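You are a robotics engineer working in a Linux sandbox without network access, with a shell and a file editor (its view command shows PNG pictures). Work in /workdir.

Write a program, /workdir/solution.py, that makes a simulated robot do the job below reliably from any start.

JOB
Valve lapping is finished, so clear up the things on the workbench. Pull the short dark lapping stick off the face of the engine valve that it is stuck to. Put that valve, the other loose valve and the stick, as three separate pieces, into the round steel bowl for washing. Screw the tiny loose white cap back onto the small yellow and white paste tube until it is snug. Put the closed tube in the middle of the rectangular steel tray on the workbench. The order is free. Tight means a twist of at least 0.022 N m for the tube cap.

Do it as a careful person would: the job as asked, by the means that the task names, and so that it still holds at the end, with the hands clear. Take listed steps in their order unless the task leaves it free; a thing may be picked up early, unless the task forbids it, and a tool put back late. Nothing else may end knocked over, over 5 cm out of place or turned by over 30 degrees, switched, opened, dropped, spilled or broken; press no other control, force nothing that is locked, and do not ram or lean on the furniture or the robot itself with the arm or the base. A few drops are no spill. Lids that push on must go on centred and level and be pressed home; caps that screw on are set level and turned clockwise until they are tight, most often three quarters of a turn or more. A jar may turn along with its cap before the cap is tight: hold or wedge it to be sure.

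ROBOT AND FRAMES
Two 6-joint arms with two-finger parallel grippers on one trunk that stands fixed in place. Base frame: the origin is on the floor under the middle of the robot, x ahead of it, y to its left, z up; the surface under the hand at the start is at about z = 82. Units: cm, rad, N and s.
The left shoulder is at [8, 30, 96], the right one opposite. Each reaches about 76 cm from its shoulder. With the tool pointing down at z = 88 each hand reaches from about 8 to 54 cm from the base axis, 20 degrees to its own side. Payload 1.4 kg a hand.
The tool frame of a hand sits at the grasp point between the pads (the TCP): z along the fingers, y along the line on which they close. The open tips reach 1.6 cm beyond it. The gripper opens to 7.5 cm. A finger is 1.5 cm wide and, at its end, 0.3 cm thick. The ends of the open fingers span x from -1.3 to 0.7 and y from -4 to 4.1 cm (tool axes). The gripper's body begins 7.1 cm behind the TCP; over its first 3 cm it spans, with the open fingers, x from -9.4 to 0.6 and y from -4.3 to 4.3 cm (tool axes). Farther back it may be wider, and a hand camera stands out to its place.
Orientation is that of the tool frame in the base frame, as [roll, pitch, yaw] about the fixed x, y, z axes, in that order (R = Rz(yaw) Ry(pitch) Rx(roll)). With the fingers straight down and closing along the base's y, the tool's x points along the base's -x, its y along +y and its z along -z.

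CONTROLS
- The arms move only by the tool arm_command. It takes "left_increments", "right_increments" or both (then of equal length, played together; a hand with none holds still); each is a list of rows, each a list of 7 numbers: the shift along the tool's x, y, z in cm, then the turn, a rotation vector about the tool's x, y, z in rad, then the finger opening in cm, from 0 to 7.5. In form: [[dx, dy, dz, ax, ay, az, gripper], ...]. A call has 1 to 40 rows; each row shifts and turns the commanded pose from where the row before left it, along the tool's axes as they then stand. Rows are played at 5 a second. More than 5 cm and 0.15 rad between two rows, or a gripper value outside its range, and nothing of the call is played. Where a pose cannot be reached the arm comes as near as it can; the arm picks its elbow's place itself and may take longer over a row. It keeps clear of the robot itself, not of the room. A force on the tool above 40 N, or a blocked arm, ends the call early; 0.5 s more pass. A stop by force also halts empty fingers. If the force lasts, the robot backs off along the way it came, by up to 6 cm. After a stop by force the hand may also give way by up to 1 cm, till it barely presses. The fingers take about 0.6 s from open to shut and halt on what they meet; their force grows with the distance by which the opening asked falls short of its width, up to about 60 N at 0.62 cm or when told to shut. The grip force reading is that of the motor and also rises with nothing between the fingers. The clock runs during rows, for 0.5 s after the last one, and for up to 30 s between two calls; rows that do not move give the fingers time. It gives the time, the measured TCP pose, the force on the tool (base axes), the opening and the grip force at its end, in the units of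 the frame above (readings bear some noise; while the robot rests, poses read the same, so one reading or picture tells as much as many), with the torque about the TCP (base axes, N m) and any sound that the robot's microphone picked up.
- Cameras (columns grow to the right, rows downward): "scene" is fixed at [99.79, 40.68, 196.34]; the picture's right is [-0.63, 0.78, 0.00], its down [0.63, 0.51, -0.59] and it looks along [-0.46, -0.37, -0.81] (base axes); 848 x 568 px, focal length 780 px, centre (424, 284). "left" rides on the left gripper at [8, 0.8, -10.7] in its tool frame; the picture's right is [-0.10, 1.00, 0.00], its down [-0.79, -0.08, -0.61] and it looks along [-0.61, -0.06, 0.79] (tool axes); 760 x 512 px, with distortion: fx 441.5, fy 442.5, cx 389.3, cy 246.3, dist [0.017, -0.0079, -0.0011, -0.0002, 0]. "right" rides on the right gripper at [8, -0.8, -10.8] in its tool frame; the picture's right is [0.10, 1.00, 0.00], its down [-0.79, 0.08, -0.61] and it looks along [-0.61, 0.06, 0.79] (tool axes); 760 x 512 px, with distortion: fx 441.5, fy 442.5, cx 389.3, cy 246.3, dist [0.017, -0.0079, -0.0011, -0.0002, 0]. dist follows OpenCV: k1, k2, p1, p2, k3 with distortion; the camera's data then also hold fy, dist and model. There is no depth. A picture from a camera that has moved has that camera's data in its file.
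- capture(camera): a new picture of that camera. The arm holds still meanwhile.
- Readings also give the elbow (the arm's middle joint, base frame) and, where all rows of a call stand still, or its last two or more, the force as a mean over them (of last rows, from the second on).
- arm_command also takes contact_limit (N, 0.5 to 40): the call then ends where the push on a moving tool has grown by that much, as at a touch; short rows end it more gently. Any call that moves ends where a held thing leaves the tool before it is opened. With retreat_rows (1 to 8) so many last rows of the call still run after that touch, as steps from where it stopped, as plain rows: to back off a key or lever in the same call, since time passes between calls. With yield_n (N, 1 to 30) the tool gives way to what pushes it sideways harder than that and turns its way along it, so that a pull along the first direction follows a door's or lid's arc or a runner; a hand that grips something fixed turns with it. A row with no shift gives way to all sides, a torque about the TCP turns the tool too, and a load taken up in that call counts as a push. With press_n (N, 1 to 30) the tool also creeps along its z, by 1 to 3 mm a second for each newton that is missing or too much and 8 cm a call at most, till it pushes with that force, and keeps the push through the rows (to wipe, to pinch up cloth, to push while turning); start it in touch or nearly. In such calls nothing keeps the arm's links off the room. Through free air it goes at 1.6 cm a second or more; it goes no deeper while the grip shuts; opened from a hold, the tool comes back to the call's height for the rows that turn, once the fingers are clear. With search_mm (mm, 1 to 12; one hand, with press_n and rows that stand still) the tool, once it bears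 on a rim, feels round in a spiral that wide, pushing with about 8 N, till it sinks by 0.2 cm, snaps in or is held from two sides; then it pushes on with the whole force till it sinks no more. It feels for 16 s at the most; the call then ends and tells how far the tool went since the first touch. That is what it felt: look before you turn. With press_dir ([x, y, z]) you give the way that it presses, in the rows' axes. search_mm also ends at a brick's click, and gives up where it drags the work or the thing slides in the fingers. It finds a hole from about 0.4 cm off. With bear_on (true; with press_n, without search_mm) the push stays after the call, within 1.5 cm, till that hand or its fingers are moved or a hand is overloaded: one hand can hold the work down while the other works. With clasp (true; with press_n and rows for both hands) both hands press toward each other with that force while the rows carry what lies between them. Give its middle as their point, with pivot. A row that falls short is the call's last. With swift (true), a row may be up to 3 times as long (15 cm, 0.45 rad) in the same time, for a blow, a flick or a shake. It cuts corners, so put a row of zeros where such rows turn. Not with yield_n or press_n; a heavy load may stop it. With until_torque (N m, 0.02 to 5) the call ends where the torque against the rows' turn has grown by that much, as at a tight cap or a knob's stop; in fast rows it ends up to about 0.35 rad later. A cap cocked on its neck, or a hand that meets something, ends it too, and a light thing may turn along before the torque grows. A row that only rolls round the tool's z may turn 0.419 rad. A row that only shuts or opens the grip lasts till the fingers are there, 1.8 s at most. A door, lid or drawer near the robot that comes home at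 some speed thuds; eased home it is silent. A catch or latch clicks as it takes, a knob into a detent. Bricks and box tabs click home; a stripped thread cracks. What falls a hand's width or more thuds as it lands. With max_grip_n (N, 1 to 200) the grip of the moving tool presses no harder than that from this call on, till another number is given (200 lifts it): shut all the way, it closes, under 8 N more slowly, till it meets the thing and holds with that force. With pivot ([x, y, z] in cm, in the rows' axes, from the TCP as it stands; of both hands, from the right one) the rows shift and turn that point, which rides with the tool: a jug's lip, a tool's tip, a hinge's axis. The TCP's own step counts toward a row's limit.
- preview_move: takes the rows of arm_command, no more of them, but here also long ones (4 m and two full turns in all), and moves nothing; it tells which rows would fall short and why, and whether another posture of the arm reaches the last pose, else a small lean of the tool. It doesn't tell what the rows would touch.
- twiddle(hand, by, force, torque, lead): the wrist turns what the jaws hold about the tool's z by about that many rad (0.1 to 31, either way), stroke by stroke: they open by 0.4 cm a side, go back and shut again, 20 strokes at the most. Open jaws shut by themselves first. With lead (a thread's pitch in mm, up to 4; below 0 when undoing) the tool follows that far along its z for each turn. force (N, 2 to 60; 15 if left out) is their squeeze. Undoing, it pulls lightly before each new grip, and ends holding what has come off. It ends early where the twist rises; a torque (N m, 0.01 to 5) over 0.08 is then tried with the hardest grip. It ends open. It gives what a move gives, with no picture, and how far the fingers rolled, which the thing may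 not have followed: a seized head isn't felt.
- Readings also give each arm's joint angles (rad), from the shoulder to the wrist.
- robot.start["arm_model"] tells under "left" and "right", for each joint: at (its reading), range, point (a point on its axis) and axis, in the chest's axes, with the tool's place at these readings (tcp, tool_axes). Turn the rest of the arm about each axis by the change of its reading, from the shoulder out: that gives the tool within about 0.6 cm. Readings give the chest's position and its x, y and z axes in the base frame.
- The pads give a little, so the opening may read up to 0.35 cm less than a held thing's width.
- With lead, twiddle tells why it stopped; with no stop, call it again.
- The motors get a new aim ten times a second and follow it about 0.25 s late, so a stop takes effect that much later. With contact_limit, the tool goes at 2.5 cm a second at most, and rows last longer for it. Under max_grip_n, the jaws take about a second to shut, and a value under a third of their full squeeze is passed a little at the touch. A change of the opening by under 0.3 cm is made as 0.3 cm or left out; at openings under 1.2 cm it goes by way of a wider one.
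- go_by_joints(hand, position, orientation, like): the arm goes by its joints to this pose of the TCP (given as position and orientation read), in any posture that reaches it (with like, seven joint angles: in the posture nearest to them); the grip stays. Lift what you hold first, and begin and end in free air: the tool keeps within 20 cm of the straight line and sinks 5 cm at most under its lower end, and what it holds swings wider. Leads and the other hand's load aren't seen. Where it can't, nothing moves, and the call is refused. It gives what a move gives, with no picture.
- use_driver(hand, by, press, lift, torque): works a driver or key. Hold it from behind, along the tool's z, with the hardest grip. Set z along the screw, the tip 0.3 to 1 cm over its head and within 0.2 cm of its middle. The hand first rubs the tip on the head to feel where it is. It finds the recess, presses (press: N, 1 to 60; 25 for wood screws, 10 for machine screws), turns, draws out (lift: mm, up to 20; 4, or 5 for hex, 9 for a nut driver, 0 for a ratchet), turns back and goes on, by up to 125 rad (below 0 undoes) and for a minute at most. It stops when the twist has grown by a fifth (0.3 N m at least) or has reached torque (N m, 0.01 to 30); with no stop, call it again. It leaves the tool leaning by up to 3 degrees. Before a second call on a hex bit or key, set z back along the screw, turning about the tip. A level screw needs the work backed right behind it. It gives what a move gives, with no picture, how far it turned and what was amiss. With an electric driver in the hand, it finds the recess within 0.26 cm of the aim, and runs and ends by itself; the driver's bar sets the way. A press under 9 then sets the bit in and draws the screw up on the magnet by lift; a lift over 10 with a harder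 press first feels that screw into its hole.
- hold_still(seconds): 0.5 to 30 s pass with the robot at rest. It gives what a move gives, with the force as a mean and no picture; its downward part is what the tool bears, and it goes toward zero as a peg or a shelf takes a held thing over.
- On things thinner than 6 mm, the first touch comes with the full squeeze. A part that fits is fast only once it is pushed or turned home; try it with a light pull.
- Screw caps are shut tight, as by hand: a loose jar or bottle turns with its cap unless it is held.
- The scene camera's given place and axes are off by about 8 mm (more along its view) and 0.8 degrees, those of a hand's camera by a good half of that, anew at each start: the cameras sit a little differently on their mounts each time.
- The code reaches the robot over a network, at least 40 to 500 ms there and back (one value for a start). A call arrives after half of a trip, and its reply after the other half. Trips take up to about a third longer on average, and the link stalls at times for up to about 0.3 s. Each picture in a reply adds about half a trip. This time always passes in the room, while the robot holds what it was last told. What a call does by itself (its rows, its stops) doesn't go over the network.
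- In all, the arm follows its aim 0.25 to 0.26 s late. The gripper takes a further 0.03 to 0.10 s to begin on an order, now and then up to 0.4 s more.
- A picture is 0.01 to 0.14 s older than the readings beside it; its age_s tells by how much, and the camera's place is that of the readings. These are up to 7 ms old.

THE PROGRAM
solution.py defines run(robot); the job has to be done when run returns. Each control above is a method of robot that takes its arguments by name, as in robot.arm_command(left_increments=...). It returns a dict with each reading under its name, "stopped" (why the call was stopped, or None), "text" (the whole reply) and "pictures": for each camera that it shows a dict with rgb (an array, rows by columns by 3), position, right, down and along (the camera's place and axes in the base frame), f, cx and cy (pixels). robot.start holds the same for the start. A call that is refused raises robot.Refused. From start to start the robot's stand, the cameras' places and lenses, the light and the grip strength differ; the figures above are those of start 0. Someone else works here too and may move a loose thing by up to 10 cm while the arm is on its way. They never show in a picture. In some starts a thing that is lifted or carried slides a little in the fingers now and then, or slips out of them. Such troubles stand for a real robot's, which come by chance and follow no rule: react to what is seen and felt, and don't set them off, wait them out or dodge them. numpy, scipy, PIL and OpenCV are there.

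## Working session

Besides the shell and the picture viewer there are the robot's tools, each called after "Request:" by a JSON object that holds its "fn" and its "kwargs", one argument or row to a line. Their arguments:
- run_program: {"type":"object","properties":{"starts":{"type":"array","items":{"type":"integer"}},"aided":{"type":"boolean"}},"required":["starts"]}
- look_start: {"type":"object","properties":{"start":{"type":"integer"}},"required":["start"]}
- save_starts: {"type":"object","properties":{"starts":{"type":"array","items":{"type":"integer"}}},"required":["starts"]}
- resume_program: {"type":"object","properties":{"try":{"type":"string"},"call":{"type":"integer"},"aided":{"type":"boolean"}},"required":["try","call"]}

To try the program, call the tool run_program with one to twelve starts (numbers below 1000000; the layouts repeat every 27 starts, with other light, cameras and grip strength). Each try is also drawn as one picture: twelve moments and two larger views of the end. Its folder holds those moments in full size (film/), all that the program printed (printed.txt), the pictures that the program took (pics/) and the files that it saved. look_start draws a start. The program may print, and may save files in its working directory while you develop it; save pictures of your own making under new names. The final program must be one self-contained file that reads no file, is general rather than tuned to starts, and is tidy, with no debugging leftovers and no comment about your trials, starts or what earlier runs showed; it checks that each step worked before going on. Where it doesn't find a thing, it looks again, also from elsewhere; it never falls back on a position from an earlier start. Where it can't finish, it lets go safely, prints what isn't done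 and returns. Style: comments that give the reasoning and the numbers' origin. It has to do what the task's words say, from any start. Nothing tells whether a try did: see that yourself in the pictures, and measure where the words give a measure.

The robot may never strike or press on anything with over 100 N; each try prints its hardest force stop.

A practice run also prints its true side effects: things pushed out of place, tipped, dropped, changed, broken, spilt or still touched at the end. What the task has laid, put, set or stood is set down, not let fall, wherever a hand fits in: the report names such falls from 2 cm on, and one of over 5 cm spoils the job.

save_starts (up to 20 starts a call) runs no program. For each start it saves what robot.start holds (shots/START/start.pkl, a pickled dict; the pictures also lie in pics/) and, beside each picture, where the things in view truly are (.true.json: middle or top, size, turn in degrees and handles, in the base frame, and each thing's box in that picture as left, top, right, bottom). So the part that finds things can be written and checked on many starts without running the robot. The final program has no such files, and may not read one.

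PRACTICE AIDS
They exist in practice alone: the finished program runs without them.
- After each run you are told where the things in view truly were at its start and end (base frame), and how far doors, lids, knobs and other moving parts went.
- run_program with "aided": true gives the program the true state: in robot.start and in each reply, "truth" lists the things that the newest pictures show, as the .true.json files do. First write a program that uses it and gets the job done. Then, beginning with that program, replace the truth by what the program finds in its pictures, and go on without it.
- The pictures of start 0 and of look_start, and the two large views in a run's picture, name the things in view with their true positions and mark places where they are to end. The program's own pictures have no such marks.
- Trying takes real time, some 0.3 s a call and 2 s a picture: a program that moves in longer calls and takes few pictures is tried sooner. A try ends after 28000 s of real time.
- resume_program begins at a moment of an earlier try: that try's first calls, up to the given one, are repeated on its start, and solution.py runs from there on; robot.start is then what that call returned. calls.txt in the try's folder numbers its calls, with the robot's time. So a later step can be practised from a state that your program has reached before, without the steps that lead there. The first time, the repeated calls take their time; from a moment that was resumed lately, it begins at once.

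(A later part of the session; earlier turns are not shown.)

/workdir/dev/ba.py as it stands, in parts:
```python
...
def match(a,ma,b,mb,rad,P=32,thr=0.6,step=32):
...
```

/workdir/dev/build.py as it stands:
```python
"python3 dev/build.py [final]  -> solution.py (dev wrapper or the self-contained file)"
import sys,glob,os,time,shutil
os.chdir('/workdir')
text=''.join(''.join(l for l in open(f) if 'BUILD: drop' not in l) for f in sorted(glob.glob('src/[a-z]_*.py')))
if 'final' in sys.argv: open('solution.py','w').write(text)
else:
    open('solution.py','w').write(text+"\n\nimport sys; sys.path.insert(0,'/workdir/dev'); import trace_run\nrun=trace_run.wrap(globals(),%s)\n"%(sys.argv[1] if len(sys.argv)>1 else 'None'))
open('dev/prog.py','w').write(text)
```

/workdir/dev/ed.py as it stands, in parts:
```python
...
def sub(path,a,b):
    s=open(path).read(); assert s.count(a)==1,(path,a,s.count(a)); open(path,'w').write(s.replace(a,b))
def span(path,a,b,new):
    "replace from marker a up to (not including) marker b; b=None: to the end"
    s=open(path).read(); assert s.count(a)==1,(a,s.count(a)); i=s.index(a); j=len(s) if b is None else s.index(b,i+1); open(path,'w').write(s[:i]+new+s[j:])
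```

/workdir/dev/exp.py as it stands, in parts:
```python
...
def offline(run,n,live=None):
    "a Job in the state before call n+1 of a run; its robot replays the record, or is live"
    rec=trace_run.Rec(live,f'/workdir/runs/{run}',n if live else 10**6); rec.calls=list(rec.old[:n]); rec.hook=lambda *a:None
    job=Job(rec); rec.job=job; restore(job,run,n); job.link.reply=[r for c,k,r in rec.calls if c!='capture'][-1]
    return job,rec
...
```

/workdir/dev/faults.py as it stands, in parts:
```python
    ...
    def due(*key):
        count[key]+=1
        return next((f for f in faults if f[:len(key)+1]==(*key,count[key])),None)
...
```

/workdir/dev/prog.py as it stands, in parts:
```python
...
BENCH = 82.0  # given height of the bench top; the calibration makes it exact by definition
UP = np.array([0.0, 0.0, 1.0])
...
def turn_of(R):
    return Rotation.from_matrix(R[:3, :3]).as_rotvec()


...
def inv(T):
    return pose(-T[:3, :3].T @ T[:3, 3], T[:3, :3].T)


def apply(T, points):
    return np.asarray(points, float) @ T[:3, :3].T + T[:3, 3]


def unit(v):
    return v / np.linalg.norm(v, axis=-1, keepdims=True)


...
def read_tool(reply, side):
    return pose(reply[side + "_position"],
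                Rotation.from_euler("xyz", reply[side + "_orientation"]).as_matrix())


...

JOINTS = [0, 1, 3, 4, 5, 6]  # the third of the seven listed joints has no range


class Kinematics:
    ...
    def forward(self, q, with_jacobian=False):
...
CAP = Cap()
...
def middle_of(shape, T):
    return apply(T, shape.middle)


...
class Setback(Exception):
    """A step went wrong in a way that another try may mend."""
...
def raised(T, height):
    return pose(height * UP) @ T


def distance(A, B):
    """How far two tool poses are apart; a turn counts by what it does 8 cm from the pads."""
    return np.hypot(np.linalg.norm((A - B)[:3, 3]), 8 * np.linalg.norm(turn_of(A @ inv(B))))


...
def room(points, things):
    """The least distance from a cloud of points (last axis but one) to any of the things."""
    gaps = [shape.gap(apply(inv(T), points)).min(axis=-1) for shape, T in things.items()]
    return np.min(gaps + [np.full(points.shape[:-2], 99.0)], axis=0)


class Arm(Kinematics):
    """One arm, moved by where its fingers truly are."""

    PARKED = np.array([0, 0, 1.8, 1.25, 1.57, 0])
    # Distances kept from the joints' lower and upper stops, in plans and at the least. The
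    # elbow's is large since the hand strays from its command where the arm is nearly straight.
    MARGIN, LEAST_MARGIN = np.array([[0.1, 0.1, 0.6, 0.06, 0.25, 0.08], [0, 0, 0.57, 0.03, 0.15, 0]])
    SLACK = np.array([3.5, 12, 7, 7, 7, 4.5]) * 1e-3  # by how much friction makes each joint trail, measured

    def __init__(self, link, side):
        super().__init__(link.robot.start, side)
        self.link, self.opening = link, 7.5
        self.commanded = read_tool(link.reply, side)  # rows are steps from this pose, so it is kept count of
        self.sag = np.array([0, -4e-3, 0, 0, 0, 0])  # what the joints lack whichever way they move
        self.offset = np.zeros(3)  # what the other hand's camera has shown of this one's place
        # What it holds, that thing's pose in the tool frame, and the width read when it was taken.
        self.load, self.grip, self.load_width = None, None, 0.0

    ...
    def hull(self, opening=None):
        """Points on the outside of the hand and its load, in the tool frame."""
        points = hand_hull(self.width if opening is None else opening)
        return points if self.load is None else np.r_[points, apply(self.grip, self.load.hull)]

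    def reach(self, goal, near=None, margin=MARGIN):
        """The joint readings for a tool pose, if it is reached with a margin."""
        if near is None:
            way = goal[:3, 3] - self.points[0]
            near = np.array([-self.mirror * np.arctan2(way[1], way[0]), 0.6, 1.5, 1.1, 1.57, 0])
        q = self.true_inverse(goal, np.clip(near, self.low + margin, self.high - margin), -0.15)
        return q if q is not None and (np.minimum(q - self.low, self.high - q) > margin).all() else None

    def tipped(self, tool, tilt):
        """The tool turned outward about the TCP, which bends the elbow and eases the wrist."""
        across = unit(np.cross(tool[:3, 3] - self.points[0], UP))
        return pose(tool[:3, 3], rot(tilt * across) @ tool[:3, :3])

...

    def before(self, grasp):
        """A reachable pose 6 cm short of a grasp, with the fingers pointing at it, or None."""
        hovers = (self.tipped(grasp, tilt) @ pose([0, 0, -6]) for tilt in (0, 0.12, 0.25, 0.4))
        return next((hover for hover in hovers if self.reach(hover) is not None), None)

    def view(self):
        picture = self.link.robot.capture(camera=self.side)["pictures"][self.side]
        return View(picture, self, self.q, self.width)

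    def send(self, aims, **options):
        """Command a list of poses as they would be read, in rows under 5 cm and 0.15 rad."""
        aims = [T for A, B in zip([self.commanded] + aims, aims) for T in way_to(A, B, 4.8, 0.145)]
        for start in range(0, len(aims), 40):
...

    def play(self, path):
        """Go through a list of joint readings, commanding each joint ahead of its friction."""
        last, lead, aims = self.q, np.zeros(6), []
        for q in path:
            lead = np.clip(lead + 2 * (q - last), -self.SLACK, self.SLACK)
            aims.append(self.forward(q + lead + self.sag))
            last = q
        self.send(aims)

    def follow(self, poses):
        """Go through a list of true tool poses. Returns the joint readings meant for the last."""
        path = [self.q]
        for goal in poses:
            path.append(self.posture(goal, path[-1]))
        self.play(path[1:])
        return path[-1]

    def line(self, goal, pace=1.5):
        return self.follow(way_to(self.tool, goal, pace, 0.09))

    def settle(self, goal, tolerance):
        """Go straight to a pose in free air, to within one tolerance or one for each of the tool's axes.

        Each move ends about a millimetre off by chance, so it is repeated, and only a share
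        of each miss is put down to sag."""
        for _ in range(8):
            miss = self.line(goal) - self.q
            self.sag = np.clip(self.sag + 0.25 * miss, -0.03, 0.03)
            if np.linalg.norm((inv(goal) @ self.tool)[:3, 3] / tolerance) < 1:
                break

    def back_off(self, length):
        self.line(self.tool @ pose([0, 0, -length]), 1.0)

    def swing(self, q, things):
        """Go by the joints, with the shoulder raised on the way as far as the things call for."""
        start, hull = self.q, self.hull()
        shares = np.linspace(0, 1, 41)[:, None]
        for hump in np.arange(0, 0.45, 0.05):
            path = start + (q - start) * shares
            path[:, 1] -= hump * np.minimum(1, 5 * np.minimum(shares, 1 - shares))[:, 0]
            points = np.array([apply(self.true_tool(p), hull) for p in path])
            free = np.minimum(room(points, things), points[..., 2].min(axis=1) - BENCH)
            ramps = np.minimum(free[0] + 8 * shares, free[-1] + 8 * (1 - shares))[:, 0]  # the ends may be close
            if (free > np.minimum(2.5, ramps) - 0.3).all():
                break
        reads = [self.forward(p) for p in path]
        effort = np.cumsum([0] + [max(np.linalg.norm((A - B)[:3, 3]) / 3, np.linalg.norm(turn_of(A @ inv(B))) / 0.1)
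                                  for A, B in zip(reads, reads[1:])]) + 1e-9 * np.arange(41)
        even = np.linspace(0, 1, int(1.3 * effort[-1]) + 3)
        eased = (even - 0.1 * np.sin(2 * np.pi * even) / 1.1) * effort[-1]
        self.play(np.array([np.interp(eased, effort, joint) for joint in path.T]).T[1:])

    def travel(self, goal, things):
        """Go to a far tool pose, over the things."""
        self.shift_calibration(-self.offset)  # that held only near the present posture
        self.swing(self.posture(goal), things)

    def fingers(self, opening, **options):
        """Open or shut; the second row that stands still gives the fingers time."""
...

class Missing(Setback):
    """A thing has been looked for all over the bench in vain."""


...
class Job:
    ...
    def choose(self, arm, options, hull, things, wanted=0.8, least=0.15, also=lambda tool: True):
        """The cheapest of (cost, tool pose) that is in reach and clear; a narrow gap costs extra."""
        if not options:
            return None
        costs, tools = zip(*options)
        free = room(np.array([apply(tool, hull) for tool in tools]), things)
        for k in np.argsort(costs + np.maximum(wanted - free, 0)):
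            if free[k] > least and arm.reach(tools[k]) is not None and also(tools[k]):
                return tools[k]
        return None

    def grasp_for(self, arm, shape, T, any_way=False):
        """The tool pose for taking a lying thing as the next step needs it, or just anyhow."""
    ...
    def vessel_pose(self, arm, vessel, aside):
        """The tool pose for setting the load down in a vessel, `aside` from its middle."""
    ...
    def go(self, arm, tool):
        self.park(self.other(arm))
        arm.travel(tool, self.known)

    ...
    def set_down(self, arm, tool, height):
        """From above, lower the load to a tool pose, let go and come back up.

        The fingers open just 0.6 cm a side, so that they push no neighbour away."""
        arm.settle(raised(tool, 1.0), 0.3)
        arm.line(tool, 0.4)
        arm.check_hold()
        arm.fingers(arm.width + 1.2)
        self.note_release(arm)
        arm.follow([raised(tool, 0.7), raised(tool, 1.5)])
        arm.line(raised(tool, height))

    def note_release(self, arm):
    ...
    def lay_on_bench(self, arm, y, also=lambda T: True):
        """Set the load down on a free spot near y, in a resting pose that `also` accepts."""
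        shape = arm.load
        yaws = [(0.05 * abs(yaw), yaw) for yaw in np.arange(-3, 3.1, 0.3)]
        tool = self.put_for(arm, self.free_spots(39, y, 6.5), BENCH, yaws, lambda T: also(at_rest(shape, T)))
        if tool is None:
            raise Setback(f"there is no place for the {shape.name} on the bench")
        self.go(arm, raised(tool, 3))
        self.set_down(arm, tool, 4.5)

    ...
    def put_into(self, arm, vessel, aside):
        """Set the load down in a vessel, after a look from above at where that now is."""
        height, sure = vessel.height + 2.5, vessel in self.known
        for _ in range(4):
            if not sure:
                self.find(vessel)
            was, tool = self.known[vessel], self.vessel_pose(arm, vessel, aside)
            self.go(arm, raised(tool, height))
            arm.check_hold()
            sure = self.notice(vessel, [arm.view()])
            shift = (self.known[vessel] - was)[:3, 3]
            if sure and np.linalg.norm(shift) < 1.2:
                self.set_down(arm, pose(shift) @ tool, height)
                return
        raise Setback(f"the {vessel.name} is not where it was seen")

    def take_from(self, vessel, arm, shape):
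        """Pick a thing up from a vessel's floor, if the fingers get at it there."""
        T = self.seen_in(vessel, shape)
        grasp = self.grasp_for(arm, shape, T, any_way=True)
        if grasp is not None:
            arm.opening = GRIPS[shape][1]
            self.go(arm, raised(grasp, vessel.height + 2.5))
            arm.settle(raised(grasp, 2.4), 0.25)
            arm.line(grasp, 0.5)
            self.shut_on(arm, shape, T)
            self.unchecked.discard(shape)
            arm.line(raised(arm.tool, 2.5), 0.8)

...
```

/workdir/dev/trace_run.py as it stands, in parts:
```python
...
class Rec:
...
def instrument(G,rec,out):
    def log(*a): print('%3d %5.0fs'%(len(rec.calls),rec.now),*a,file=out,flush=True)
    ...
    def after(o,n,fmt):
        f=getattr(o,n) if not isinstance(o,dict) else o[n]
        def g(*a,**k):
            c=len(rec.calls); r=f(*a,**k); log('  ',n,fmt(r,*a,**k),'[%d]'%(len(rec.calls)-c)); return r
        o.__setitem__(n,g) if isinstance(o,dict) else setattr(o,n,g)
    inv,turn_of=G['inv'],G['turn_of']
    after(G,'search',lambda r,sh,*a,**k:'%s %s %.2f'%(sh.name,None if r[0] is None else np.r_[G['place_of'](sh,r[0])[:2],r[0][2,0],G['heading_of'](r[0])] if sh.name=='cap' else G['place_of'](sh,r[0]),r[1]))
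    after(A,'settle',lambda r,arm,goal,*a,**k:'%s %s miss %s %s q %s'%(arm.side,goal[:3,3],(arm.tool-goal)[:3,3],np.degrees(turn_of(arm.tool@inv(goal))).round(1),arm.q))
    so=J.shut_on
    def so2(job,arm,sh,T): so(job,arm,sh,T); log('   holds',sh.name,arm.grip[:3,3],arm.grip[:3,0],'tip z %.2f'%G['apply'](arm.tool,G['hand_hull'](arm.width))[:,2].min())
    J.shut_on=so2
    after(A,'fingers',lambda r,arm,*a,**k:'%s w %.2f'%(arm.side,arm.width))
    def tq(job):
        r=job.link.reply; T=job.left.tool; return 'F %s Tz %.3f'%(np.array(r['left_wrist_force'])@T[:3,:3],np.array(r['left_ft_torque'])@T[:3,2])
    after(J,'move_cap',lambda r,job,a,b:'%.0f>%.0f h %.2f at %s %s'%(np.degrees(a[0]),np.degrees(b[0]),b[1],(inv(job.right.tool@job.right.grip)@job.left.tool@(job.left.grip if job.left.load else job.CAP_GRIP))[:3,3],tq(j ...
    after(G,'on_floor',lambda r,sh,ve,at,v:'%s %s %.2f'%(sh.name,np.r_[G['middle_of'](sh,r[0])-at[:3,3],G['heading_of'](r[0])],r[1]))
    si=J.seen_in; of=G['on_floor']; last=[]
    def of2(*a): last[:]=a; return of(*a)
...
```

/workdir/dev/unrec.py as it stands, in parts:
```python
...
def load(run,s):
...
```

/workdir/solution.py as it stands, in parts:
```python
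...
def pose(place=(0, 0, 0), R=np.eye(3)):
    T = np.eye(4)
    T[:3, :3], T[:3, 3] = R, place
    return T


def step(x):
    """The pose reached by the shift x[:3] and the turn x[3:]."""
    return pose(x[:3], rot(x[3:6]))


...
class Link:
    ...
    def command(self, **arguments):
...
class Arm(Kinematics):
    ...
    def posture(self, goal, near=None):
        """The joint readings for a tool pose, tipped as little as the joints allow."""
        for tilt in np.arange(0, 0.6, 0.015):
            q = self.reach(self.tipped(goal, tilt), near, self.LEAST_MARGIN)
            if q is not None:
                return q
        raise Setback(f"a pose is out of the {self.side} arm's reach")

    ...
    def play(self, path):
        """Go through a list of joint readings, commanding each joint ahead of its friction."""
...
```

```bash
cd /workdir; cat dev/ed.py; python3 - <<'EOF'
import sys; sys.path.insert(0,'/workdir/dev'); from ed import *
sub(D,'''        """The cheapest of (cost, tool pose) that is in reach and clear; a narrow gap costs extra."""
''','''        """The cheapest of (cost, tool pose) that is in reach and clear, or None.
        A narrow gap costs extra, and so does a stretched arm."""
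''')
sub(D,'''        for k in np.argsort(costs + np.maximum(wanted - free, 0)):
            if free[k] > least and arm.reach(tools[k]) is not None and also(tools[k]):
                return tools[k]
        return None
''','''        costs = costs + np.maximum(wanted - free, 0)
        best, lowest = None, np.inf
        for k in np.argsort(costs):
            q = arm.reach(tools[k]) if costs[k] < lowest and free[k] > least else None
            cost = np.inf if q is None else costs[k] + STRAIN * max(arm.BENT - q[ELBOW], 0)
            if cost < lowest and also(tools[k]):
                best, lowest = tools[k], cost
        return best
''')
sub(D,'''class Missing(Setback):''','''STRAIN=3
class Missing(Setback):''')
sub(A,'''JOINTS = [0, 1, 3, 4, 5, 6]  # the third of the seven listed joints has no range
''','''JOINTS = [0, 1, 3, 4, 5, 6]  # the third of the seven listed joints has no range
ELBOW = 2  # its place among these six
''')
sub(C,'''    SLACK = np.array''','''    BENT = 0.9  # from this elbow angle on, the fingers are where the readings put them
    SLACK = np.array''')
EOF
python3 dev/build.py; cat > dev/t67.py <<'EOF'
import sys,re,time; sys.path.insert(0,'/workdir/dev'); from exp import *
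np.set_printoptions(precision=2,suppress=True,linewidth=220)
for run in sys.argv[1:]:
  print(run)
  for l in open(f'/workdir/runs/{run}/log.txt'):
    m=re.match(r'\s*(\d+)\s+\d+s (put_into (\w+) (\w+) (\S+)|take left cap)',l)
    if not m: continue
    job,rec=offline(run,int(m[1])); out=[]
    for w in (0,2,4,8):
        prog.STRAIN=w; t=time.time()
        if m[3]:
            arm=getattr(job,m[3]); V=SHAPES[m[4]]; tool=job.vessel_pose(arm,V,float(m[5])); mid=middle_of(arm.load,tool@arm.grip); q=arm.reach(tool)
            out.append('e%.2f tilt%.2f fall%.2f off%s room%.1f %.0fs'%(q[2],np.arccos(-tool[2,2]),mid[2]-BENCH-V.floor-middle_of(arm.load,arm.load.rest)[2],(mid-job.known[V][:3,3])[:2].round(1),room(apply(tool,arm.hull(arm.width+1.2)),job.known),time.time()-t))
        else:
            tool=job.grasp_for(job.left,CAP,job.known[CAP]); out.append(str(job.left.reach(tool)[[2,3,5]]))
    print('  ',m[4] or 'cap',' | '.join(out))
EOF
python3 dev/t67.py 032_start123 032_start124 032_start125 032_start126 037_start541
```

```text
A,B,C,D=['/workdir/src/%s.py'%n for n in('a_core','b_things','c_motion','d_job')]
def sub(path,a,b):
    s=open(path).read(); assert s.count(a)==1,(path,a,s.count(a)); open(path,'w').write(s.replace(a,b))
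def span(path,a,b,new):
    "replace from marker a up to (not including) marker b; b=None: to the end"
    s=open(path).read(); assert s.count(a)==1,(a,s.count(a)); i=s.index(a); j=len(s) if b is None else s.index(b,i+1); open(path,'w').write(s[:i]+new+s[j:])
032_start123
   bowl e1.01 tilt0.40 fall0.50 off[0.5 2.2] room1.0 0s | e1.01 tilt0.40 fall0.50 off[0.5 2.2] room1.0 0s | e1.01 tilt0.40 fall0.50 off[0.5 2.2] room1.0 0s | e1.01 tilt0.40 fall0.50 off[0.5 2.2] room1.0 0s
   bowl e0.78 tilt0.30 fall0.48 off[0. 0.] room2.1 0s | e1.06 tilt0.40 fall0.61 off[0. 0.] room2.1 0s | e1.06 tilt0.40 fall0.61 off[0. 0.] room2.1 0s | e1.06 tilt0.40 fall0.61 off[0. 0.] room2.1 0s
   bowl e0.92 tilt0.30 fall0.52 off[-0.5 -2.2] room0.9 0s | e0.92 tilt0.30 fall0.52 off[-0.5 -2.2] room0.9 0s | e0.92 tilt0.30 fall0.52 off[-0.5 -2.2] room0.9 0s | e0.92 tilt0.30 fall0.52 off[-0.5 -2.2] room0.9 0s
   cap [0.94 1.16 0.01] | [0.94 1.16 0.01] | [0.94 1.16 0.01] | [0.94 1.16 0.01]
   tray e0.66 tilt0.00 fall0.36 off[0. 0.] room2.2 0s | e0.84 tilt0.00 fall0.36 off[0. 0.] room2.0 0s | e0.98 tilt0.18 fall0.53 off[0. 0.] room1.4 0s | e0.98 tilt0.18 fall0.53 off[0. 0.] room1.4 0s
032_start124
   bowl e0.84 tilt0.62 fall1.19 off[0.6 2.1] room0.8 1s | e0.88 tilt0.62 fall1.19 off[0.6 2.1] room0.7 2s | e0.95 tilt0.66 fall1.21 off[0.6 2.1] room0.9 2s | e0.95 tilt0.66 fall1.21 off[0.6 2.1] room0.9 2s
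   bowl e0.66 tilt0.62 fall1.17 off[0. 0.] room1.4 2s | e0.97 tilt0.70 fall1.47 off[0. 0.] room1.4 2s | e0.97 tilt0.70 fall1.47 off[0. 0.] room1.4 2s | e0.97 tilt0.70 fall1.47 off[0. 0.] room1.4 3s
   bowl e0.80 tilt0.62 fall1.21 off[-0.6 -2.1] room0.9 1s | e0.91 tilt0.66 fall1.23 off[-0.6 -2.1] room0.8 2s | e0.91 tilt0.66 fall1.23 off[-0.6 -2.1] room0.8 2s | e0.91 tilt0.66 fall1.23 off[-0.6 -2.1] room0.8 2s
   cap [ 0.78  1.39 -1.73] | [ 0.78  1.39 -1.73] | [ 0.78  1.39 -1.73] | [ 0.78  1.39 -1.73]
   tray e0.65 tilt0.18 fall0.54 off[0. 0.] room1.8 0s | e0.90 tilt0.18 fall0.54 off[0. 0.] room1.8 1s | e0.90 tilt0.18 fall0.54 off[0. 0.] room1.8 1s | e0.90 tilt0.18 fall0.54 off[0. 0.] room1.8 1s
032_start125
   bowl e0.71 tilt0.50 fall0.55 off[0.1 2.2] room0.8 0s | e0.90 tilt0.52 fall0.85 off[0.1 2.2] room1.0 1s | e0.90 tilt0.52 fall0.85 off[0.1 2.2] room1.0 1s | e0.90 tilt0.52 fall0.85 off[0.1 2.2] room1.0 1s
   bowl e0.75 tilt0.50 fall1.04 off[0. 0.] room2.0 1s | e0.81 tilt0.52 fall1.04 off[0. 0.] room1.5 2s | e1.04 tilt0.60 fall1.34 off[0. 0.] room1.6 2s | e1.04 tilt0.60 fall1.34 off[0. 0.] room1.6 2s
   bowl e0.69 tilt0.50 fall0.58 off[-0.1 -2.2] room0.7 0s | e0.93 tilt0.52 fall0.89 off[-0.1 -2.2] room0.8 1s | e0.93 tilt0.52 fall0.89 off[-0.1 -2.2] room0.8 1s | e0.93 tilt0.52 fall0.89 off[-0.1 -2.2] room0.8 1s
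   cap [0.93 1.25 0.05] | [0.93 1.25 0.05] | [0.93 1.25 0.05] | [0.93 1.25 0.05]
   tray e0.84 tilt0.32 fall1.05 off[0. 0.] room1.2 3s | e0.87 tilt0.32 fall1.09 off[-0.  0.] room1.3 3s | e0.89 tilt0.50 fall1.38 off[-0.  0.] room1.4 3s | e0.89 tilt0.50 fall1.38 off[-0.  0.] room1.4 4s
032_start126
   bowl e1.03 tilt0.30 fall0.52 off[0.2 2.2] room0.9 0s | e1.03 tilt0.30 fall0.52 off[0.2 2.2] room0.9 0s | e1.03 tilt0.30 fall0.52 off[0.2 2.2] room0.9 0s | e1.03 tilt0.30 fall0.52 off[0.2 2.2] room0.9 0s
   bowl e0.88 tilt0.30 fall0.43 off[0. 0.] room2.1 0s | e0.88 tilt0.30 fall0.43 off[0. 0.] room2.1 0s | e0.88 tilt0.30 fall0.43 off[0. 0.] room2.1 0s | e0.90 tilt0.33 fall0.49 off[0. 0.] room2.1 0s
   bowl e1.02 tilt0.30 fall0.53 off[-0.2 -2.2] room0.9 0s | e1.02 tilt0.30 fall0.53 off[-0.2 -2.2] room0.9 0s | e1.02 tilt0.30 fall0.53 off[-0.2 -2.2] room0.9 0s | e1.02 tilt0.30 fall0.53 off[-0.2 -2.2] room0.9 0s
   cap [ 1.21  1.06 -0.04] | [ 1.21  1.06 -0.04] | [ 1.21  1.06 -0.04] | [ 1.21  1.06 -0.04]
   tray e0.88 tilt0.18 fall0.49 off[0. 0.] room1.9 0s | e1.08 tilt0.18 fall0.49 off[0. 0.] room1.9 0s | e1.08 tilt0.18 fall0.49 off[0. 0.] room1.9 0s | e1.08 tilt0.18 fall0.49 off[0. 0.] room1.9 0s
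037_start541
   bowl e0.65 tilt0.50 fall0.54 off[0.4 2.2] room1.2 0s | e0.86 tilt0.50 fall0.83 off[0.4 2.2] room1.1 0s | e0.93 tilt0.52 fall0.84 off[0.4 2.2] room1.2 0s | e0.93 tilt0.52 fall0.84 off[0.4 2.2] room1.2 0s
   bowl e0.69 tilt0.50 fall0.78 off[0. 0.] room1.4 1s | e0.91 tilt0.50 fall1.10 off[0. 0.] room2.2 1s | e0.91 tilt0.50 fall1.10 off[0. 0.] room2.2 1s | e0.91 tilt0.50 fall1.10 off[0. 0.] room2.2 1s
   bowl e0.72 tilt0.40 fall0.53 off[-0.4 -2.2] room0.8 0s | e0.89 tilt0.50 fall0.56 off[-0.4 -2.2] room0.8 0s | e0.89 tilt0.50 fall0.56 off[-0.4 -2.2] room0.8 0s | e0.89 tilt0.50 fall0.56 off[-0.4 -2.2] room0.8 0s
   cap [ 0.65  1.25 -0.55] | [ 0.93  1.11 -1.11] | [ 0.93  1.11 -1.11] | [ 0.93  1.11 -1.11]
   tray e0.68 tilt0.15 fall0.55 off[0. 0.] room1.8 0s | e1.01 tilt0.30 fall0.86 off[0. 0.] room1.2 2s | e1.01 tilt0.30 fall0.86 off[0. 0.] room1.2 2s | e1.01 tilt0.30 fall0.86 off[0. 0.] room1.2 2s
```

```bash
cd /workdir; cat > dev/t64.py <<'EOF'
import sys; sys.path.insert(0,'/workdir/dev'); from exp import *
np.set_printoptions(precision=2,suppress=True,linewidth=200)
def f(job):
    L=job.left; rec=job.link.robot; old=rec.old; out=open('exp.txt','w')
    def err():
        t=[t for t in job.link.reply['truth'] if t['name']=='intake valve'][0]
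        return np.array(t['centre'])-middle_of(L.load,L.tool@L.grip)
    def watch(tag,n=2):
        s=[err()]
        for k in range(n): job.link.reply=rec.hold_still(seconds=.7); s.append(err())
        s=np.array(s); print(tag,'elbow %.2f'%L.q[2],'dz',s[:,2],'dx',s[:,0],'dy',s[-1,1].round(2),file=out,flush=True)
    aim=L.commanded
    for row in old[100-1][1]['left_increments']: aim=aim@step(np.array(row[:6]))
    job.link.command(**old[100-1][1]); L.commanded=aim
    watch('swing',3); q0=L.q; T=L.tool
    def by(q,per):
        a=L.q; n=int(np.abs(q-a).max()/per)+1; L.play([a+(q-a)*s for s in np.linspace(0,1,n+1)[1:]]); return n
    Q=np.array([L.posture(pose([-d,0,0])@T) for d in np.arange(.3,12,.3)])
    at=lambda e:np.array([np.interp(e,Q[:,2],j) for j in Q.T])
    for e in (.65,.7,.75,.8,.85,.9,1,1.1,1.3,1.5): by(at(e),.025); watch(f'static {e}',1)
    for lo,per in ((.95,.2),(.88,.2),(.8,.2),(.8,.12),(.8,.08),(.72,.12),(.72,.08),(.72,.05),(.65,.08),(.65,.05)):
        n=by(at(lo),per); watch(f'out to {lo} at {per} rows {n}'); n=by(at(1.4),per); watch(f'   in from {lo} at {per} rows {n}')
EOF
printf "import sys; sys.path.insert(0,'/workdir/dev'); import exp,t64\nrun=exp.resume('032_start124',99,t64.f)\n" > solution.py
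```

```text
(no output)
```

Request:
{"fn": "resume_program", "kwargs": {
  "try": "032_start124",
  "call": 99,
  "aided": true
}}

```text
start 124: the program ran to its end; ended at 381 s after 84 calls; force stops 0; side effects: crate intake valve is still touched; picture: runs/038_start124/film.png
truly, at the start (base frame, cm): intake valve middle [51.9, 5.4, 83.5], turned -90.0 degrees; steel wash bowl middle [63.0, 18.0, 85.0], turned -90.0 degrees; exhaust valve middle [47.9, 15.2, 82.6], turned 148.0 degrees; lapping stick middle [45.9, 8.2, 82.9], turned -90.0 degrees; valve paste tube middle [45.0, -16.1, 82.9], turned 90.0 degrees; small steel tray middle [61.0, -22.0, 84.0], turned -90.0 degrees; wire brush middle [42.4, -48.6, 82.8], turned -90.0 degrees; tube cap middle [45.0, 0.0, 82.4], turned -90.0 degrees; paint brush middle [65.0, -48.0, 82.7], turned -70.0 degrees; cotton rag middle [67.8, 57.6, 82.1], its own corners [[57.0, 68.3, 82.2], [57.1, 46.7, 82.2], [78.9, 46.8, 82.1], [78.5, 68.8, 82.2]], 98% lying open
truly, at the end (base frame, cm): intake valve middle [54.4, 15.4, 92.7], turned -104.0 degrees; steel wash bowl middle [63.0, 18.0, 85.0], turned -90.0 degrees; exhaust valve middle [64.4, 20.0, 83.0], turned 57.0 degrees; lapping stick middle [63.8, 18.0, 83.2], turned -96.0 degrees; valve paste tube middle [45.0, -16.1, 82.9], turned 90.0 degrees; small steel tray middle [61.0, -22.0, 84.0], turned -90.0 degrees; tube cap middle [45.0, 0.0, 82.4], turned -90.0 degrees; wire brush middle [42.4, -48.6, 82.8], turned -90.0 degrees; left workbench drawer middle [49.7, 26.7, 67.0], slid to 0.0 (shut 0.0, open 32.0); cylinder head middle [83.4, -0.5, 86.5], turned 180.0 degrees; right workbench drawer middle [49.7, -31.8, 67.0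], slid to 0.0 (shut 0.0, open 32.0); paint brush middle [65.0, -48.0, 82.7], turned -70.0 degrees
truly, parts that move: left workbench drawer slides from 0 (shut) to 320 (open) mm: 0 at the start, 0 to 0 on the way, 0 at the end; right workbench drawer slides from 0 (shut) to 320 (open) mm: 0 at the start, 0 to 0 on the way, 0 at the end
```

```bash
cd /workdir; cat runs/038_start124/exp.txt; cat runs/038_start124/printed.txt
```

```text
swing elbow 0.57 dz [ 5.   -0.06 -0.37 -0.36] dx [ 0.44 -2.1  -2.26 -2.26] dy 3.21
static 0.65 elbow 0.66 dz [-0.32 -0.31] dx [-2.01 -2.01] dy 3.32
static 0.7 elbow 0.70 dz [-0.26 -0.14] dx [-1.87 -1.87] dy 3.25
static 0.75 elbow 0.74 dz [-0.17 -0.16] dx [-1.69 -1.68] dy 3.33
static 0.8 elbow 0.79 dz [-0.06 -0.06] dx [-1.65 -1.65] dy 3.26
static 0.85 elbow 0.84 dz [-0.11 -0.1 ] dx [-1.59 -1.58] dy 3.3
static 0.9 elbow 0.89 dz [-0.09 -0.09] dx [-1.52 -1.52] dy 3.29
static 1 elbow 1.01 dz [-0.02 -0.01] dx [-1.5  -1.49] dy 3.15
static 1.1 elbow 1.09 dz [-0.02 -0.01] dx [-1.44 -1.43] dy 3.07
static 1.3 elbow 1.29 dz [0.01 0.04] dx [-1.42 -1.41] dy 2.94
static 1.5 elbow 1.49 dz [0.03 0.05] dx [-1.39 -1.38] dy 2.7
out to 0.95 at 0.2 rows 3 elbow 0.93 dz [ 0.88  0.03 -0.06] dx [-0.99 -1.61 -1.61] dy 2.92
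   in from 0.95 at 0.2 rows 3 elbow 1.42 dz [-0.4   0.04  0.02] dx [-1.69 -1.43 -1.44] dy 2.82
out to 0.88 at 0.2 rows 3 elbow 0.85 dz [ 1.51 -0.06 -0.05] dx [-0.72 -1.59 -1.59] dy 3.0
   in from 0.88 at 0.2 rows 3 elbow 1.41 dz [-1.32  0.05  0.03] dx [-2.37 -1.43 -1.44] dy 2.86
out to 0.8 at 0.2 rows 4 elbow 0.76 dz [ 2.07 -0.1  -0.09] dx [-0.42 -1.73 -1.73] dy 3.11
   in from 0.8 at 0.2 rows 4 elbow 1.40 dz [-1.6   0.01 -0.01] dx [-2.74 -1.45 -1.45] dy 2.84
out to 0.8 at 0.12 rows 6 elbow 0.80 dz [ 0.38 -0.07 -0.06] dx [-1.45 -1.64 -1.62] dy 3.09
   in from 0.8 at 0.12 rows 6 elbow 1.41 dz [-0.14 -0.02  0.06] dx [-1.63 -1.4  -1.41] dy 2.86
out to 0.8 at 0.08 rows 8 elbow 0.75 dz [ 0.52 -0.08 -0.15] dx [-1.3  -1.75 -1.74] dy 3.07
   in from 0.8 at 0.08 rows 9 elbow 1.40 dz [-0.   -0.02 -0.02] dx [-1.37 -1.42 -1.41] dy 2.88
out to 0.72 at 0.12 rows 6 elbow 0.70 dz [ 2.25 -0.18 -0.17] dx [-0.48 -1.8  -1.8 ] dy 3.17
   in from 0.72 at 0.12 rows 6 elbow 1.43 dz [-2.07  0.03  0.  ] dx [-3.04 -1.43 -1.44] dy 2.8
out to 0.72 at 0.08 rows 9 elbow 0.66 dz [ 1.9  -0.14 -0.22] dx [-0.7  -1.93 -1.93] dy 3.12
   in from 0.72 at 0.08 rows 10 elbow 1.42 dz [-0.06  0.03  0.01] dx [-1.52 -1.47 -1.48] dy 2.77
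out to 0.72 at 0.05 rows 14 elbow 0.69 dz [ 0.05 -0.14 -0.22] dx [-1.74 -1.82 -1.82] dy 3.16
   in from 0.72 at 0.05 rows 15 elbow 1.39 dz [-0.04 -0.01 -0.03] dx [-1.42 -1.41 -1.4 ] dy 2.84
out to 0.65 at 0.08 rows 10 elbow 0.64 dz [ 1.77 -0.26 -0.24] dx [-0.83 -1.94 -1.95] dy 3.13
   in from 0.65 at 0.08 rows 10 elbow 1.42 dz [-0.64 -0.02 -0.04] dx [-1.89 -1.41 -1.42] dy 2.79
out to 0.65 at 0.05 rows 16 elbow 0.62 dz [ 0.97 -0.24 -0.22] dx [-1.33 -2.09 -2.08] dy 3.16
   in from 0.65 at 0.05 rows 16 elbow 1.38 dz [-0.01 -0.   -0.  ] dx [-1.44 -1.43 -1.42] dy 2.81
```

```bash
cd /workdir; grep -n -A32 "^class Vessel" src/b_things.py; grep -n "^BOWL\|^TRAY" src/b_things.py; cat > dev/t68.py <<'EOF'
import sys,glob,re; sys.path.insert(0,'/workdir/dev'); from exp import *
np.set_printoptions(precision=2,suppress=True,linewidth=220)
rows=[]
for d in sorted(glob.glob(f'/workdir/runs/{sys.argv[1]}_start*')):
    st,c=pickle.load(open(d+'/rec.pkl','rb')); S=pickle.load(open(d+'/states.pkl','rb')); steps={}
    for l in open(d+'/log.txt'):
        m=re.match(r'\s*(\d+)\s+\d+s (\w+) ?([a-z ]*)',l)
        if m: steps[int(m[1])]=m[2]
    for i,(n,k,r) in enumerate(c):
        for a,s in enumerate(('left','right')):
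            if s+'_increments' in k and S.get(i+1):
                C=S[i+1]['arms'][a]['commanded']; R=read_tool(r,s); j=max(x for x in steps if x<=i)
                rows.append((steps[j],r[s+'_joint angles'][3],np.linalg.norm((C-R)[:3,3]),np.linalg.norm(turn_of(C@inv(R))),np.abs(S[i+1]['arms'][a]['sag']).max()))
                if any('reach' in x for x in r): print(d[-12:],i+1,steps[j],[x for x in r if 'reach' in x])
for name in sorted({r[0] for r in rows}):
    for lo,hi in((0,.8),(.8,9)):
        x=np.array([r[2:] for r in rows if r[0]==name and lo<r[1]<=hi])
        if len(x): print('%-16s'%name,lo,len(x),'pos',np.percentile(x[:,0],[50,95,100]),'rot',np.percentile(x[:,1],[50,95,100]).round(3)*1000,'sag',np.percentile(x[:,2],[50,100])*1000)
EOF
python3 dev/t68.py 032
```

```text
93:class Vessel:
94-    """An open steel vessel whose rim is a rectangle with round corners; its origin is on the bench."""
95-
96-    rest, anchor, middle = np.eye(4), np.zeros(3), np.zeros(3)
97-    floor = 0.5  # its height over the bench, the same in both vessels
98-
99-    def __init__(self, name, half_size, corner, height, lip, wall):
100-        self.name, self.corner, self.height, self.lip, self.wall = name, corner, height, lip, wall
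101-        self.straight = np.array(half_size) - corner
102-        self.headings = np.radians(np.arange(0, 180, 5)) if self.straight.any() else np.zeros(1)
103-        self.inside, self.outside = (self.rim(out, 32)[:, :1] for out in (-0.5, 0.7))
104-        self.looks, self.weights = np.tile(GREY, (32, 1)), np.ones(32)
105-
106-    def beyond_rim(self, points):
107-        over = np.abs(points[..., :2]) - self.straight
108-        return np.linalg.norm(np.maximum(over, 0), axis=-1) + np.minimum(over.max(axis=-1), 0) - self.corner
109-
110-    def rim(self, out, count):
111-        spokes = np.stack([np.cos(loop(count)), np.sin(loop(count)), 0 * loop(count)], axis=-1)
112-        points = 8 * spokes
113-        for _ in range(12):
114-            points += spokes * (out - self.beyond_rim(points))[..., None]
115-        return points + self.height * UP
116-
117-    def outline(self, eye):
118-        return np.r_[self.rim(0, 70), self.rim(-self.lip, 70) - 0.1 * UP]
119-
120-    def gap(self, points):
121-        """About how far points are from the wall, which leans in by `wall` from the lip to the floor."""
122-        out, below = self.beyond_rim(points), self.height - points[..., 2]
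123-        inward = -out - self.lip - 0.2 - self.wall * np.clip(below / self.height, 0, 1)
124-        return np.maximum(np.maximum(out, inward), -below)
125-
147:BOWL = Vessel("bowl", (7.3, 7.3), 7.3, height=5.85, lip=0.6, wall=1.2)
148:TRAY = Vessel("tray", (10.0, 6.8), 2.8, height=3.95, lip=0.85, wall=1.2)
bring_cap        0.8 69 pos [0.38 0.67 0.8 ] rot [11. 18. 23.] sag [ 4.71 16.31]
catch_thread     0.8 70 pos [0.41 1.13 1.33] rot [13. 23. 30.] sag [4.02 7.84]
draw_apart       0.8 20 pos [0.61 1.27 1.32] rot [16. 27. 32.] sag [ 4.23 18.28]
grip_cap         0.8 464 pos [0.36 0.76 1.13] rot [13. 23. 40.] sag [ 4.2  13.41]
lay_on_bench     0 8 pos [0.33 0.37 0.38] rot [11. 16. 18.] sag [3.95 5.41]
lay_on_bench     0.8 12 pos [0.28 0.41 0.42] rot [ 9. 13. 14.] sag [ 4.55 18.28]
look_at          0 10 pos [0.8  1.33 1.66] rot [16. 43. 47.] sag [ 6.82 23.69]
look_at          0.8 43 pos [0.7  0.89 0.95] rot [14. 20. 21.] sag [ 5.32 25.51]
outlined         0 7 pos [0.81 0.94 0.94] rot [13. 19. 19.] sag [ 8.79 21.44]
outlined         0.8 132 pos [0.67 1.01 1.14] rot [18. 25. 29.] sag [ 4.54 21.44]
present_valve    0.8 35 pos [0.36 0.83 0.89] rot [13. 22. 24.] sag [ 4.   10.37]
pull_off         0.8 77 pos [0.37 0.77 1.03] rot [10. 19. 30.] sag [ 4.04 18.28]
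put_into         0 44 pos [0.47 0.67 0.84] rot [11. 20. 30.] sag [ 4.55 20.01]
put_into         0.8 20 pos [0.27 0.63 0.63] rot [12. 19. 19.] sag [ 5.17 13.43]
recover          0.8 10 pos [0.28 0.48 0.54] rot [10. 31. 43.] sag [ 7.56 25.51]
set_down         0 198 pos [0.63 1.27 1.85] rot [13. 29. 59.] sag [ 5.87 25.51]
set_down         0.8 84 pos [0.65 1.21 1.52] rot [12. 27. 42.] sag [ 4.99 23.69]
survey           0.8 140 pos [0.37 0.53 0.62] rot [12. 18. 23.] sag [4. 4.]
take             0 11 pos [0.48 0.71 0.73] rot [12. 18. 20.] sag [ 8.79 21.44]
take             0.8 180 pos [0.43 0.75 1.13] rot [12. 19. 27.] sag [ 4.64 21.44]
tighten_cap      0.8 10 pos [0.35 0.74 0.92] rot [14. 23. 27.] sag [3.63 7.02]
```

```bash
cd /workdir; python3 - <<'EOF'
import sys; sys.path.insert(0,'/workdir/dev'); from ed import *
sub(D,'STRAIN=3\n','')
sub(D,'costs[k] + STRAIN * max(','costs[k] + 2 * max(')
sub(C,'''    # Distances kept from the joints' lower and upper stops, in plans and at the least. The
    # elbow's is large since the hand strays from its command where the arm is nearly straight.
    MARGIN, LEAST_MARGIN = np.array([[0.1, 0.1, 0.6, 0.06, 0.25, 0.08], [0, 0, 0.57, 0.03, 0.15, 0]])
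    BENT = 0.9  # from this elbow angle on, the fingers are where the readings put them
''','''    # A nearly straight arm falls short of its readings: by 0.8 cm with the elbow at 0.6 rad,
    # by 0.15 cm at 0.9. So plans prefer the latter, and keep well away from the elbow's stop.
    BENT = 0.9
    # Distances kept from the joints' stops, in plans and at the least.
    MARGIN, LEAST_MARGIN = np.array([[0.1, 0.1, 0.65, 0.06, 0.25, 0.08], [0, 0, 0.62, 0.03, 0.15, 0]])
''')
sub(C,'''        self.offset = np.zeros(3)  # what''','''        self.lead = np.zeros(6)  # by how much they were last commanded ahead of their friction
        self.offset = np.zeros(3)  # what''')
span(C,'    def before(self, grasp):','    def view(self):','''    def before(self, grasp):
        """A pose 6 cm short of a grasp, with the fingers pointing at it and the elbow well bent, or None."""
        hovers = [self.tipped(grasp, tilt) @ pose([0, 0, -6]) for tilt in (0, 0.12, 0.25, 0.4)]
        bends = [0 if q is None else min(q[ELBOW], self.BENT) for q in map(self.reach, hovers)]
        return hovers[np.argmax(bends)] if any(bends) else None

    def over(self, tool, height):
        """A pose to hover at, drawn in so that it stretches the arm no more than the pose below it."""
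        inward = unit((self.points[0] - tool[:3, 3]) * [1, 1, 0])
        return pose(height * (UP + 0.3 * inward)) @ tool

''')
span(C,'    def play(self, path):','    def follow(self','''    def play(self, path):
        """Go through a list of joint readings, commanding each joint ahead of its friction.

        A nearly straight arm swings centimetres past its readings when the elbow moves fast.
        It keeps to them if each row changes the elbow by a fifth of what it has over 0.5 rad."""
        last, aims, self.lead = self.q, [], np.zeros(6)
        for end in path:
            bends = np.maximum([last[ELBOW], end[ELBOW]], 0.6) - 0.5
            for q in np.linspace(last, end, int(5 * np.ptp(np.log(bends))) + 2)[1:]:
                self.lead = np.clip(self.lead + 2 * (q - last), -self.SLACK, self.SLACK)
                aims.append(self.forward(q + self.lead + self.sag))
                last = q
        self.send(aims)

''')
span(C,'''        of each miss is put down to sag."""''','    def back_off','''        of each miss is put down to sag. A miss that stays large means that the air is not free."""
        sag = self.sag
        for limit in np.linspace(1.5, 0.6, 8):
            lack = self.line(goal) - self.q
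            miss = (inv(goal) @ self.tool)[:3, 3]
            if np.linalg.norm(miss) > limit:
                self.sag = sag
                raise Setback(f"something is in the {self.side} hand's way")
            self.sag = np.clip(self.sag + 0.25 * lack, -0.03, 0.03)
            if np.linalg.norm(miss / tolerance) < 1:
                break

''')
sub(C,'''        self.play(np.array([np.interp(eased, effort, joint) for joint in path.T]).T[1:])
''','''        self.play(np.array([np.interp(eased, effort, joint) for joint in path.T]).T[1:])
        # After a hard touch the robot's command may differ from the one kept count of.
        # Here in free air the readings tell it, to about 0.5 cm.
        felt = self.forward(self.q + self.lead + self.sag)
        if distance(felt, self.commanded) > 0.9:
            self.commanded = felt
            self.play([q])
''')
sub(D,'''        arm.line(raised(tool, height))
''','''        arm.line(arm.over(tool, height))
''')
sub(D,'''        self.go(arm, raised(tool, 3))
''','''        self.go(arm, arm.over(tool, 3))
''')
sub(D,'''            self.go(arm, raised(tool, height))
''','''            self.go(arm, arm.over(tool, height))
''')
sub(D,'''self.go(arm, raised(grasp, vessel.height + 2.5))''','''self.go(arm, arm.over(grasp, vessel.height + 2.5))''')
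sub('/workdir/dev/trace_run.py','''    so=J.shut_on
''','''    pl=A.play
    def pl2(arm,path):
        caller=sys._getframe(1); c=len(rec.calls); pl(arm,path); name=caller.f_code.co_name
        if name=='follow': name=caller.f_back.f_back.f_code.co_name if caller.f_back.f_code.co_name=='line' else 'follow'
        if name in('swing','settle'): print('%s %d %s %.2f %.2f e %.2f n %d'%(name,len(rec.calls),arm.side,G['distance'](arm.forward(arm.q+arm.lead+arm.sag),arm.commanded),np.linalg.norm((arm.forward(path[-1])-arm.forward(arm.q))[:3,3]),arm.q[2],len(path)),file=misses,flush=True)
    misses=open('misses.txt','w') if rec.robot else open(os.devnull,'w'); A.play=pl2
    so=J.shut_on
''')
EOF
python3 dev/build.py; cat dev/faults.py; cat dev/faults.txt
```

```text
"fault injection for aided practice runs: dev/faults.txt holds {start: [fault,...]}"
import os,re,collections,numpy as np
def install(G):
    start=int(re.search(r'start(\d+)',os.getcwd())[1]); faults=eval(open('/workdir/dev/faults.txt').read()).get(start,[])
    J,A,Setback=G['Job'],G['Arm'],G['Setback']; count=collections.Counter(); armed={}
    def due(*key):
        count[key]+=1
        return next((f for f in faults if f[:len(key)+1]==(*key,count[key])),None)
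    def drop(arm):
        arm.fingers(arm.width+1.8); arm.fingers(0); G['LOG']('   INJECTED slip',arm.side,arm.load.name,arm.tool[:3,3]); raise Setback('injected slip')
    send,travel=A.send,A.travel
    def send2(arm,aims,**k):
        share=armed.pop(arm.side,None)
        if share is None: return send(arm,aims,**k)
        send(arm,aims[:max(1,int(share*len(aims)))],**k); drop(arm)
    def travel2(arm,goal,things):
        f=arm.load is not None and due('slip',arm.load.name)
        if f: armed[arm.side]=f[3]
        return travel(arm,goal,things)
    A.send,A.travel=send2,travel2
    catch,turn,take_cap,close=J.catch_thread,J.turn_cap,J.take_cap,J.close_tube
    def catch2(job,height):
        if due('rest'):  # leave the cap resting on the nozzle
            job.capped=True; job.move_cap((job.FIRST,height),(job.FIRST,-.2)); G['LOG']('   INJECTED release'); raise Setback('injected slide-off')
        return catch(job,height)
    def turn2(job,depth):
        if due('tube in stroke'): drop(job.right)
        return turn(job,depth)
    def take_cap2(job):
        f=due('topple')
        for _ in range(f[2] if f else 0):  # tip the cap the wrong way
            L=job.left; CAP=G['CAP']; T=job.known[CAP]; flip=G['pose'](2*CAP.middle,G['rot']([0,0,np.pi])); gf=job.grasp_for
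            job.grasp_for=lambda arm,sh,T,any_way=False:gf(arm,sh,T@flip,True)
            job.take(L,CAP); del job.grasp_for; L.grip=L.grip@flip; job.lay_on_bench(L,0); job.known[CAP]=G['at_rest'](CAP,job.known[CAP]@flip); G['LOG']('   INJECTED topple')
        return take_cap(job)
    def close2(job):
        if due('believe capped'): job.capped=True
        return close(job)
    J.catch_thread,J.turn_cap,J.take_cap,J.close_tube=catch2,turn2,take_cap2,close2
{}
```

```bash
cd /workdir; cat >> dev/faults.py <<'EOF'
    travel3,down=A.travel,J.set_down
    def travel4(arm,goal,things):
        if arm.load is not None and due('desync',arm.load.name):
            arm.link.command(**{arm.side+'_increments':[[1.5,1.0,-2.5,.02,.03,0,arm.opening]]}); G['LOG']('   INJECTED desync')
        return travel3(arm,goal,things)
    def down2(job,arm,tool,height):
        f=due('blocked',arm.load.name)
        if f: tool=G['pose'](f[3])@tool; G['LOG']('   INJECTED wrong goal')
        return down(job,arm,tool,height)
    A.travel,J.set_down=travel4,down2
EOF
cat > dev/faults.txt <<'EOF'
{151:[('desync','loose valve',1),('blocked','stick',1,(0,0,-2.6)),('desync','cap',1)],
 152:[('blocked','loose valve',1,(0,0,-3.2)),('desync','tube',1)]}
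EOF
python3 -c "
for n in list(range(140,165))+[124,541]: print(n,n%27%5,end='; ')"; cp -r src dev/src_039
```

```text
140 0; 141 1; 142 2; 143 3; 144 4; 145 0; 146 1; 147 2; 148 3; 149 4; 150 0; 151 1; 152 2; 153 3; 154 4; 155 0; 156 1; 157 2; 158 3; 159 4; 160 0; 161 1; 162 0; 163 1; 164 2; 124 1; 541 1; 
```

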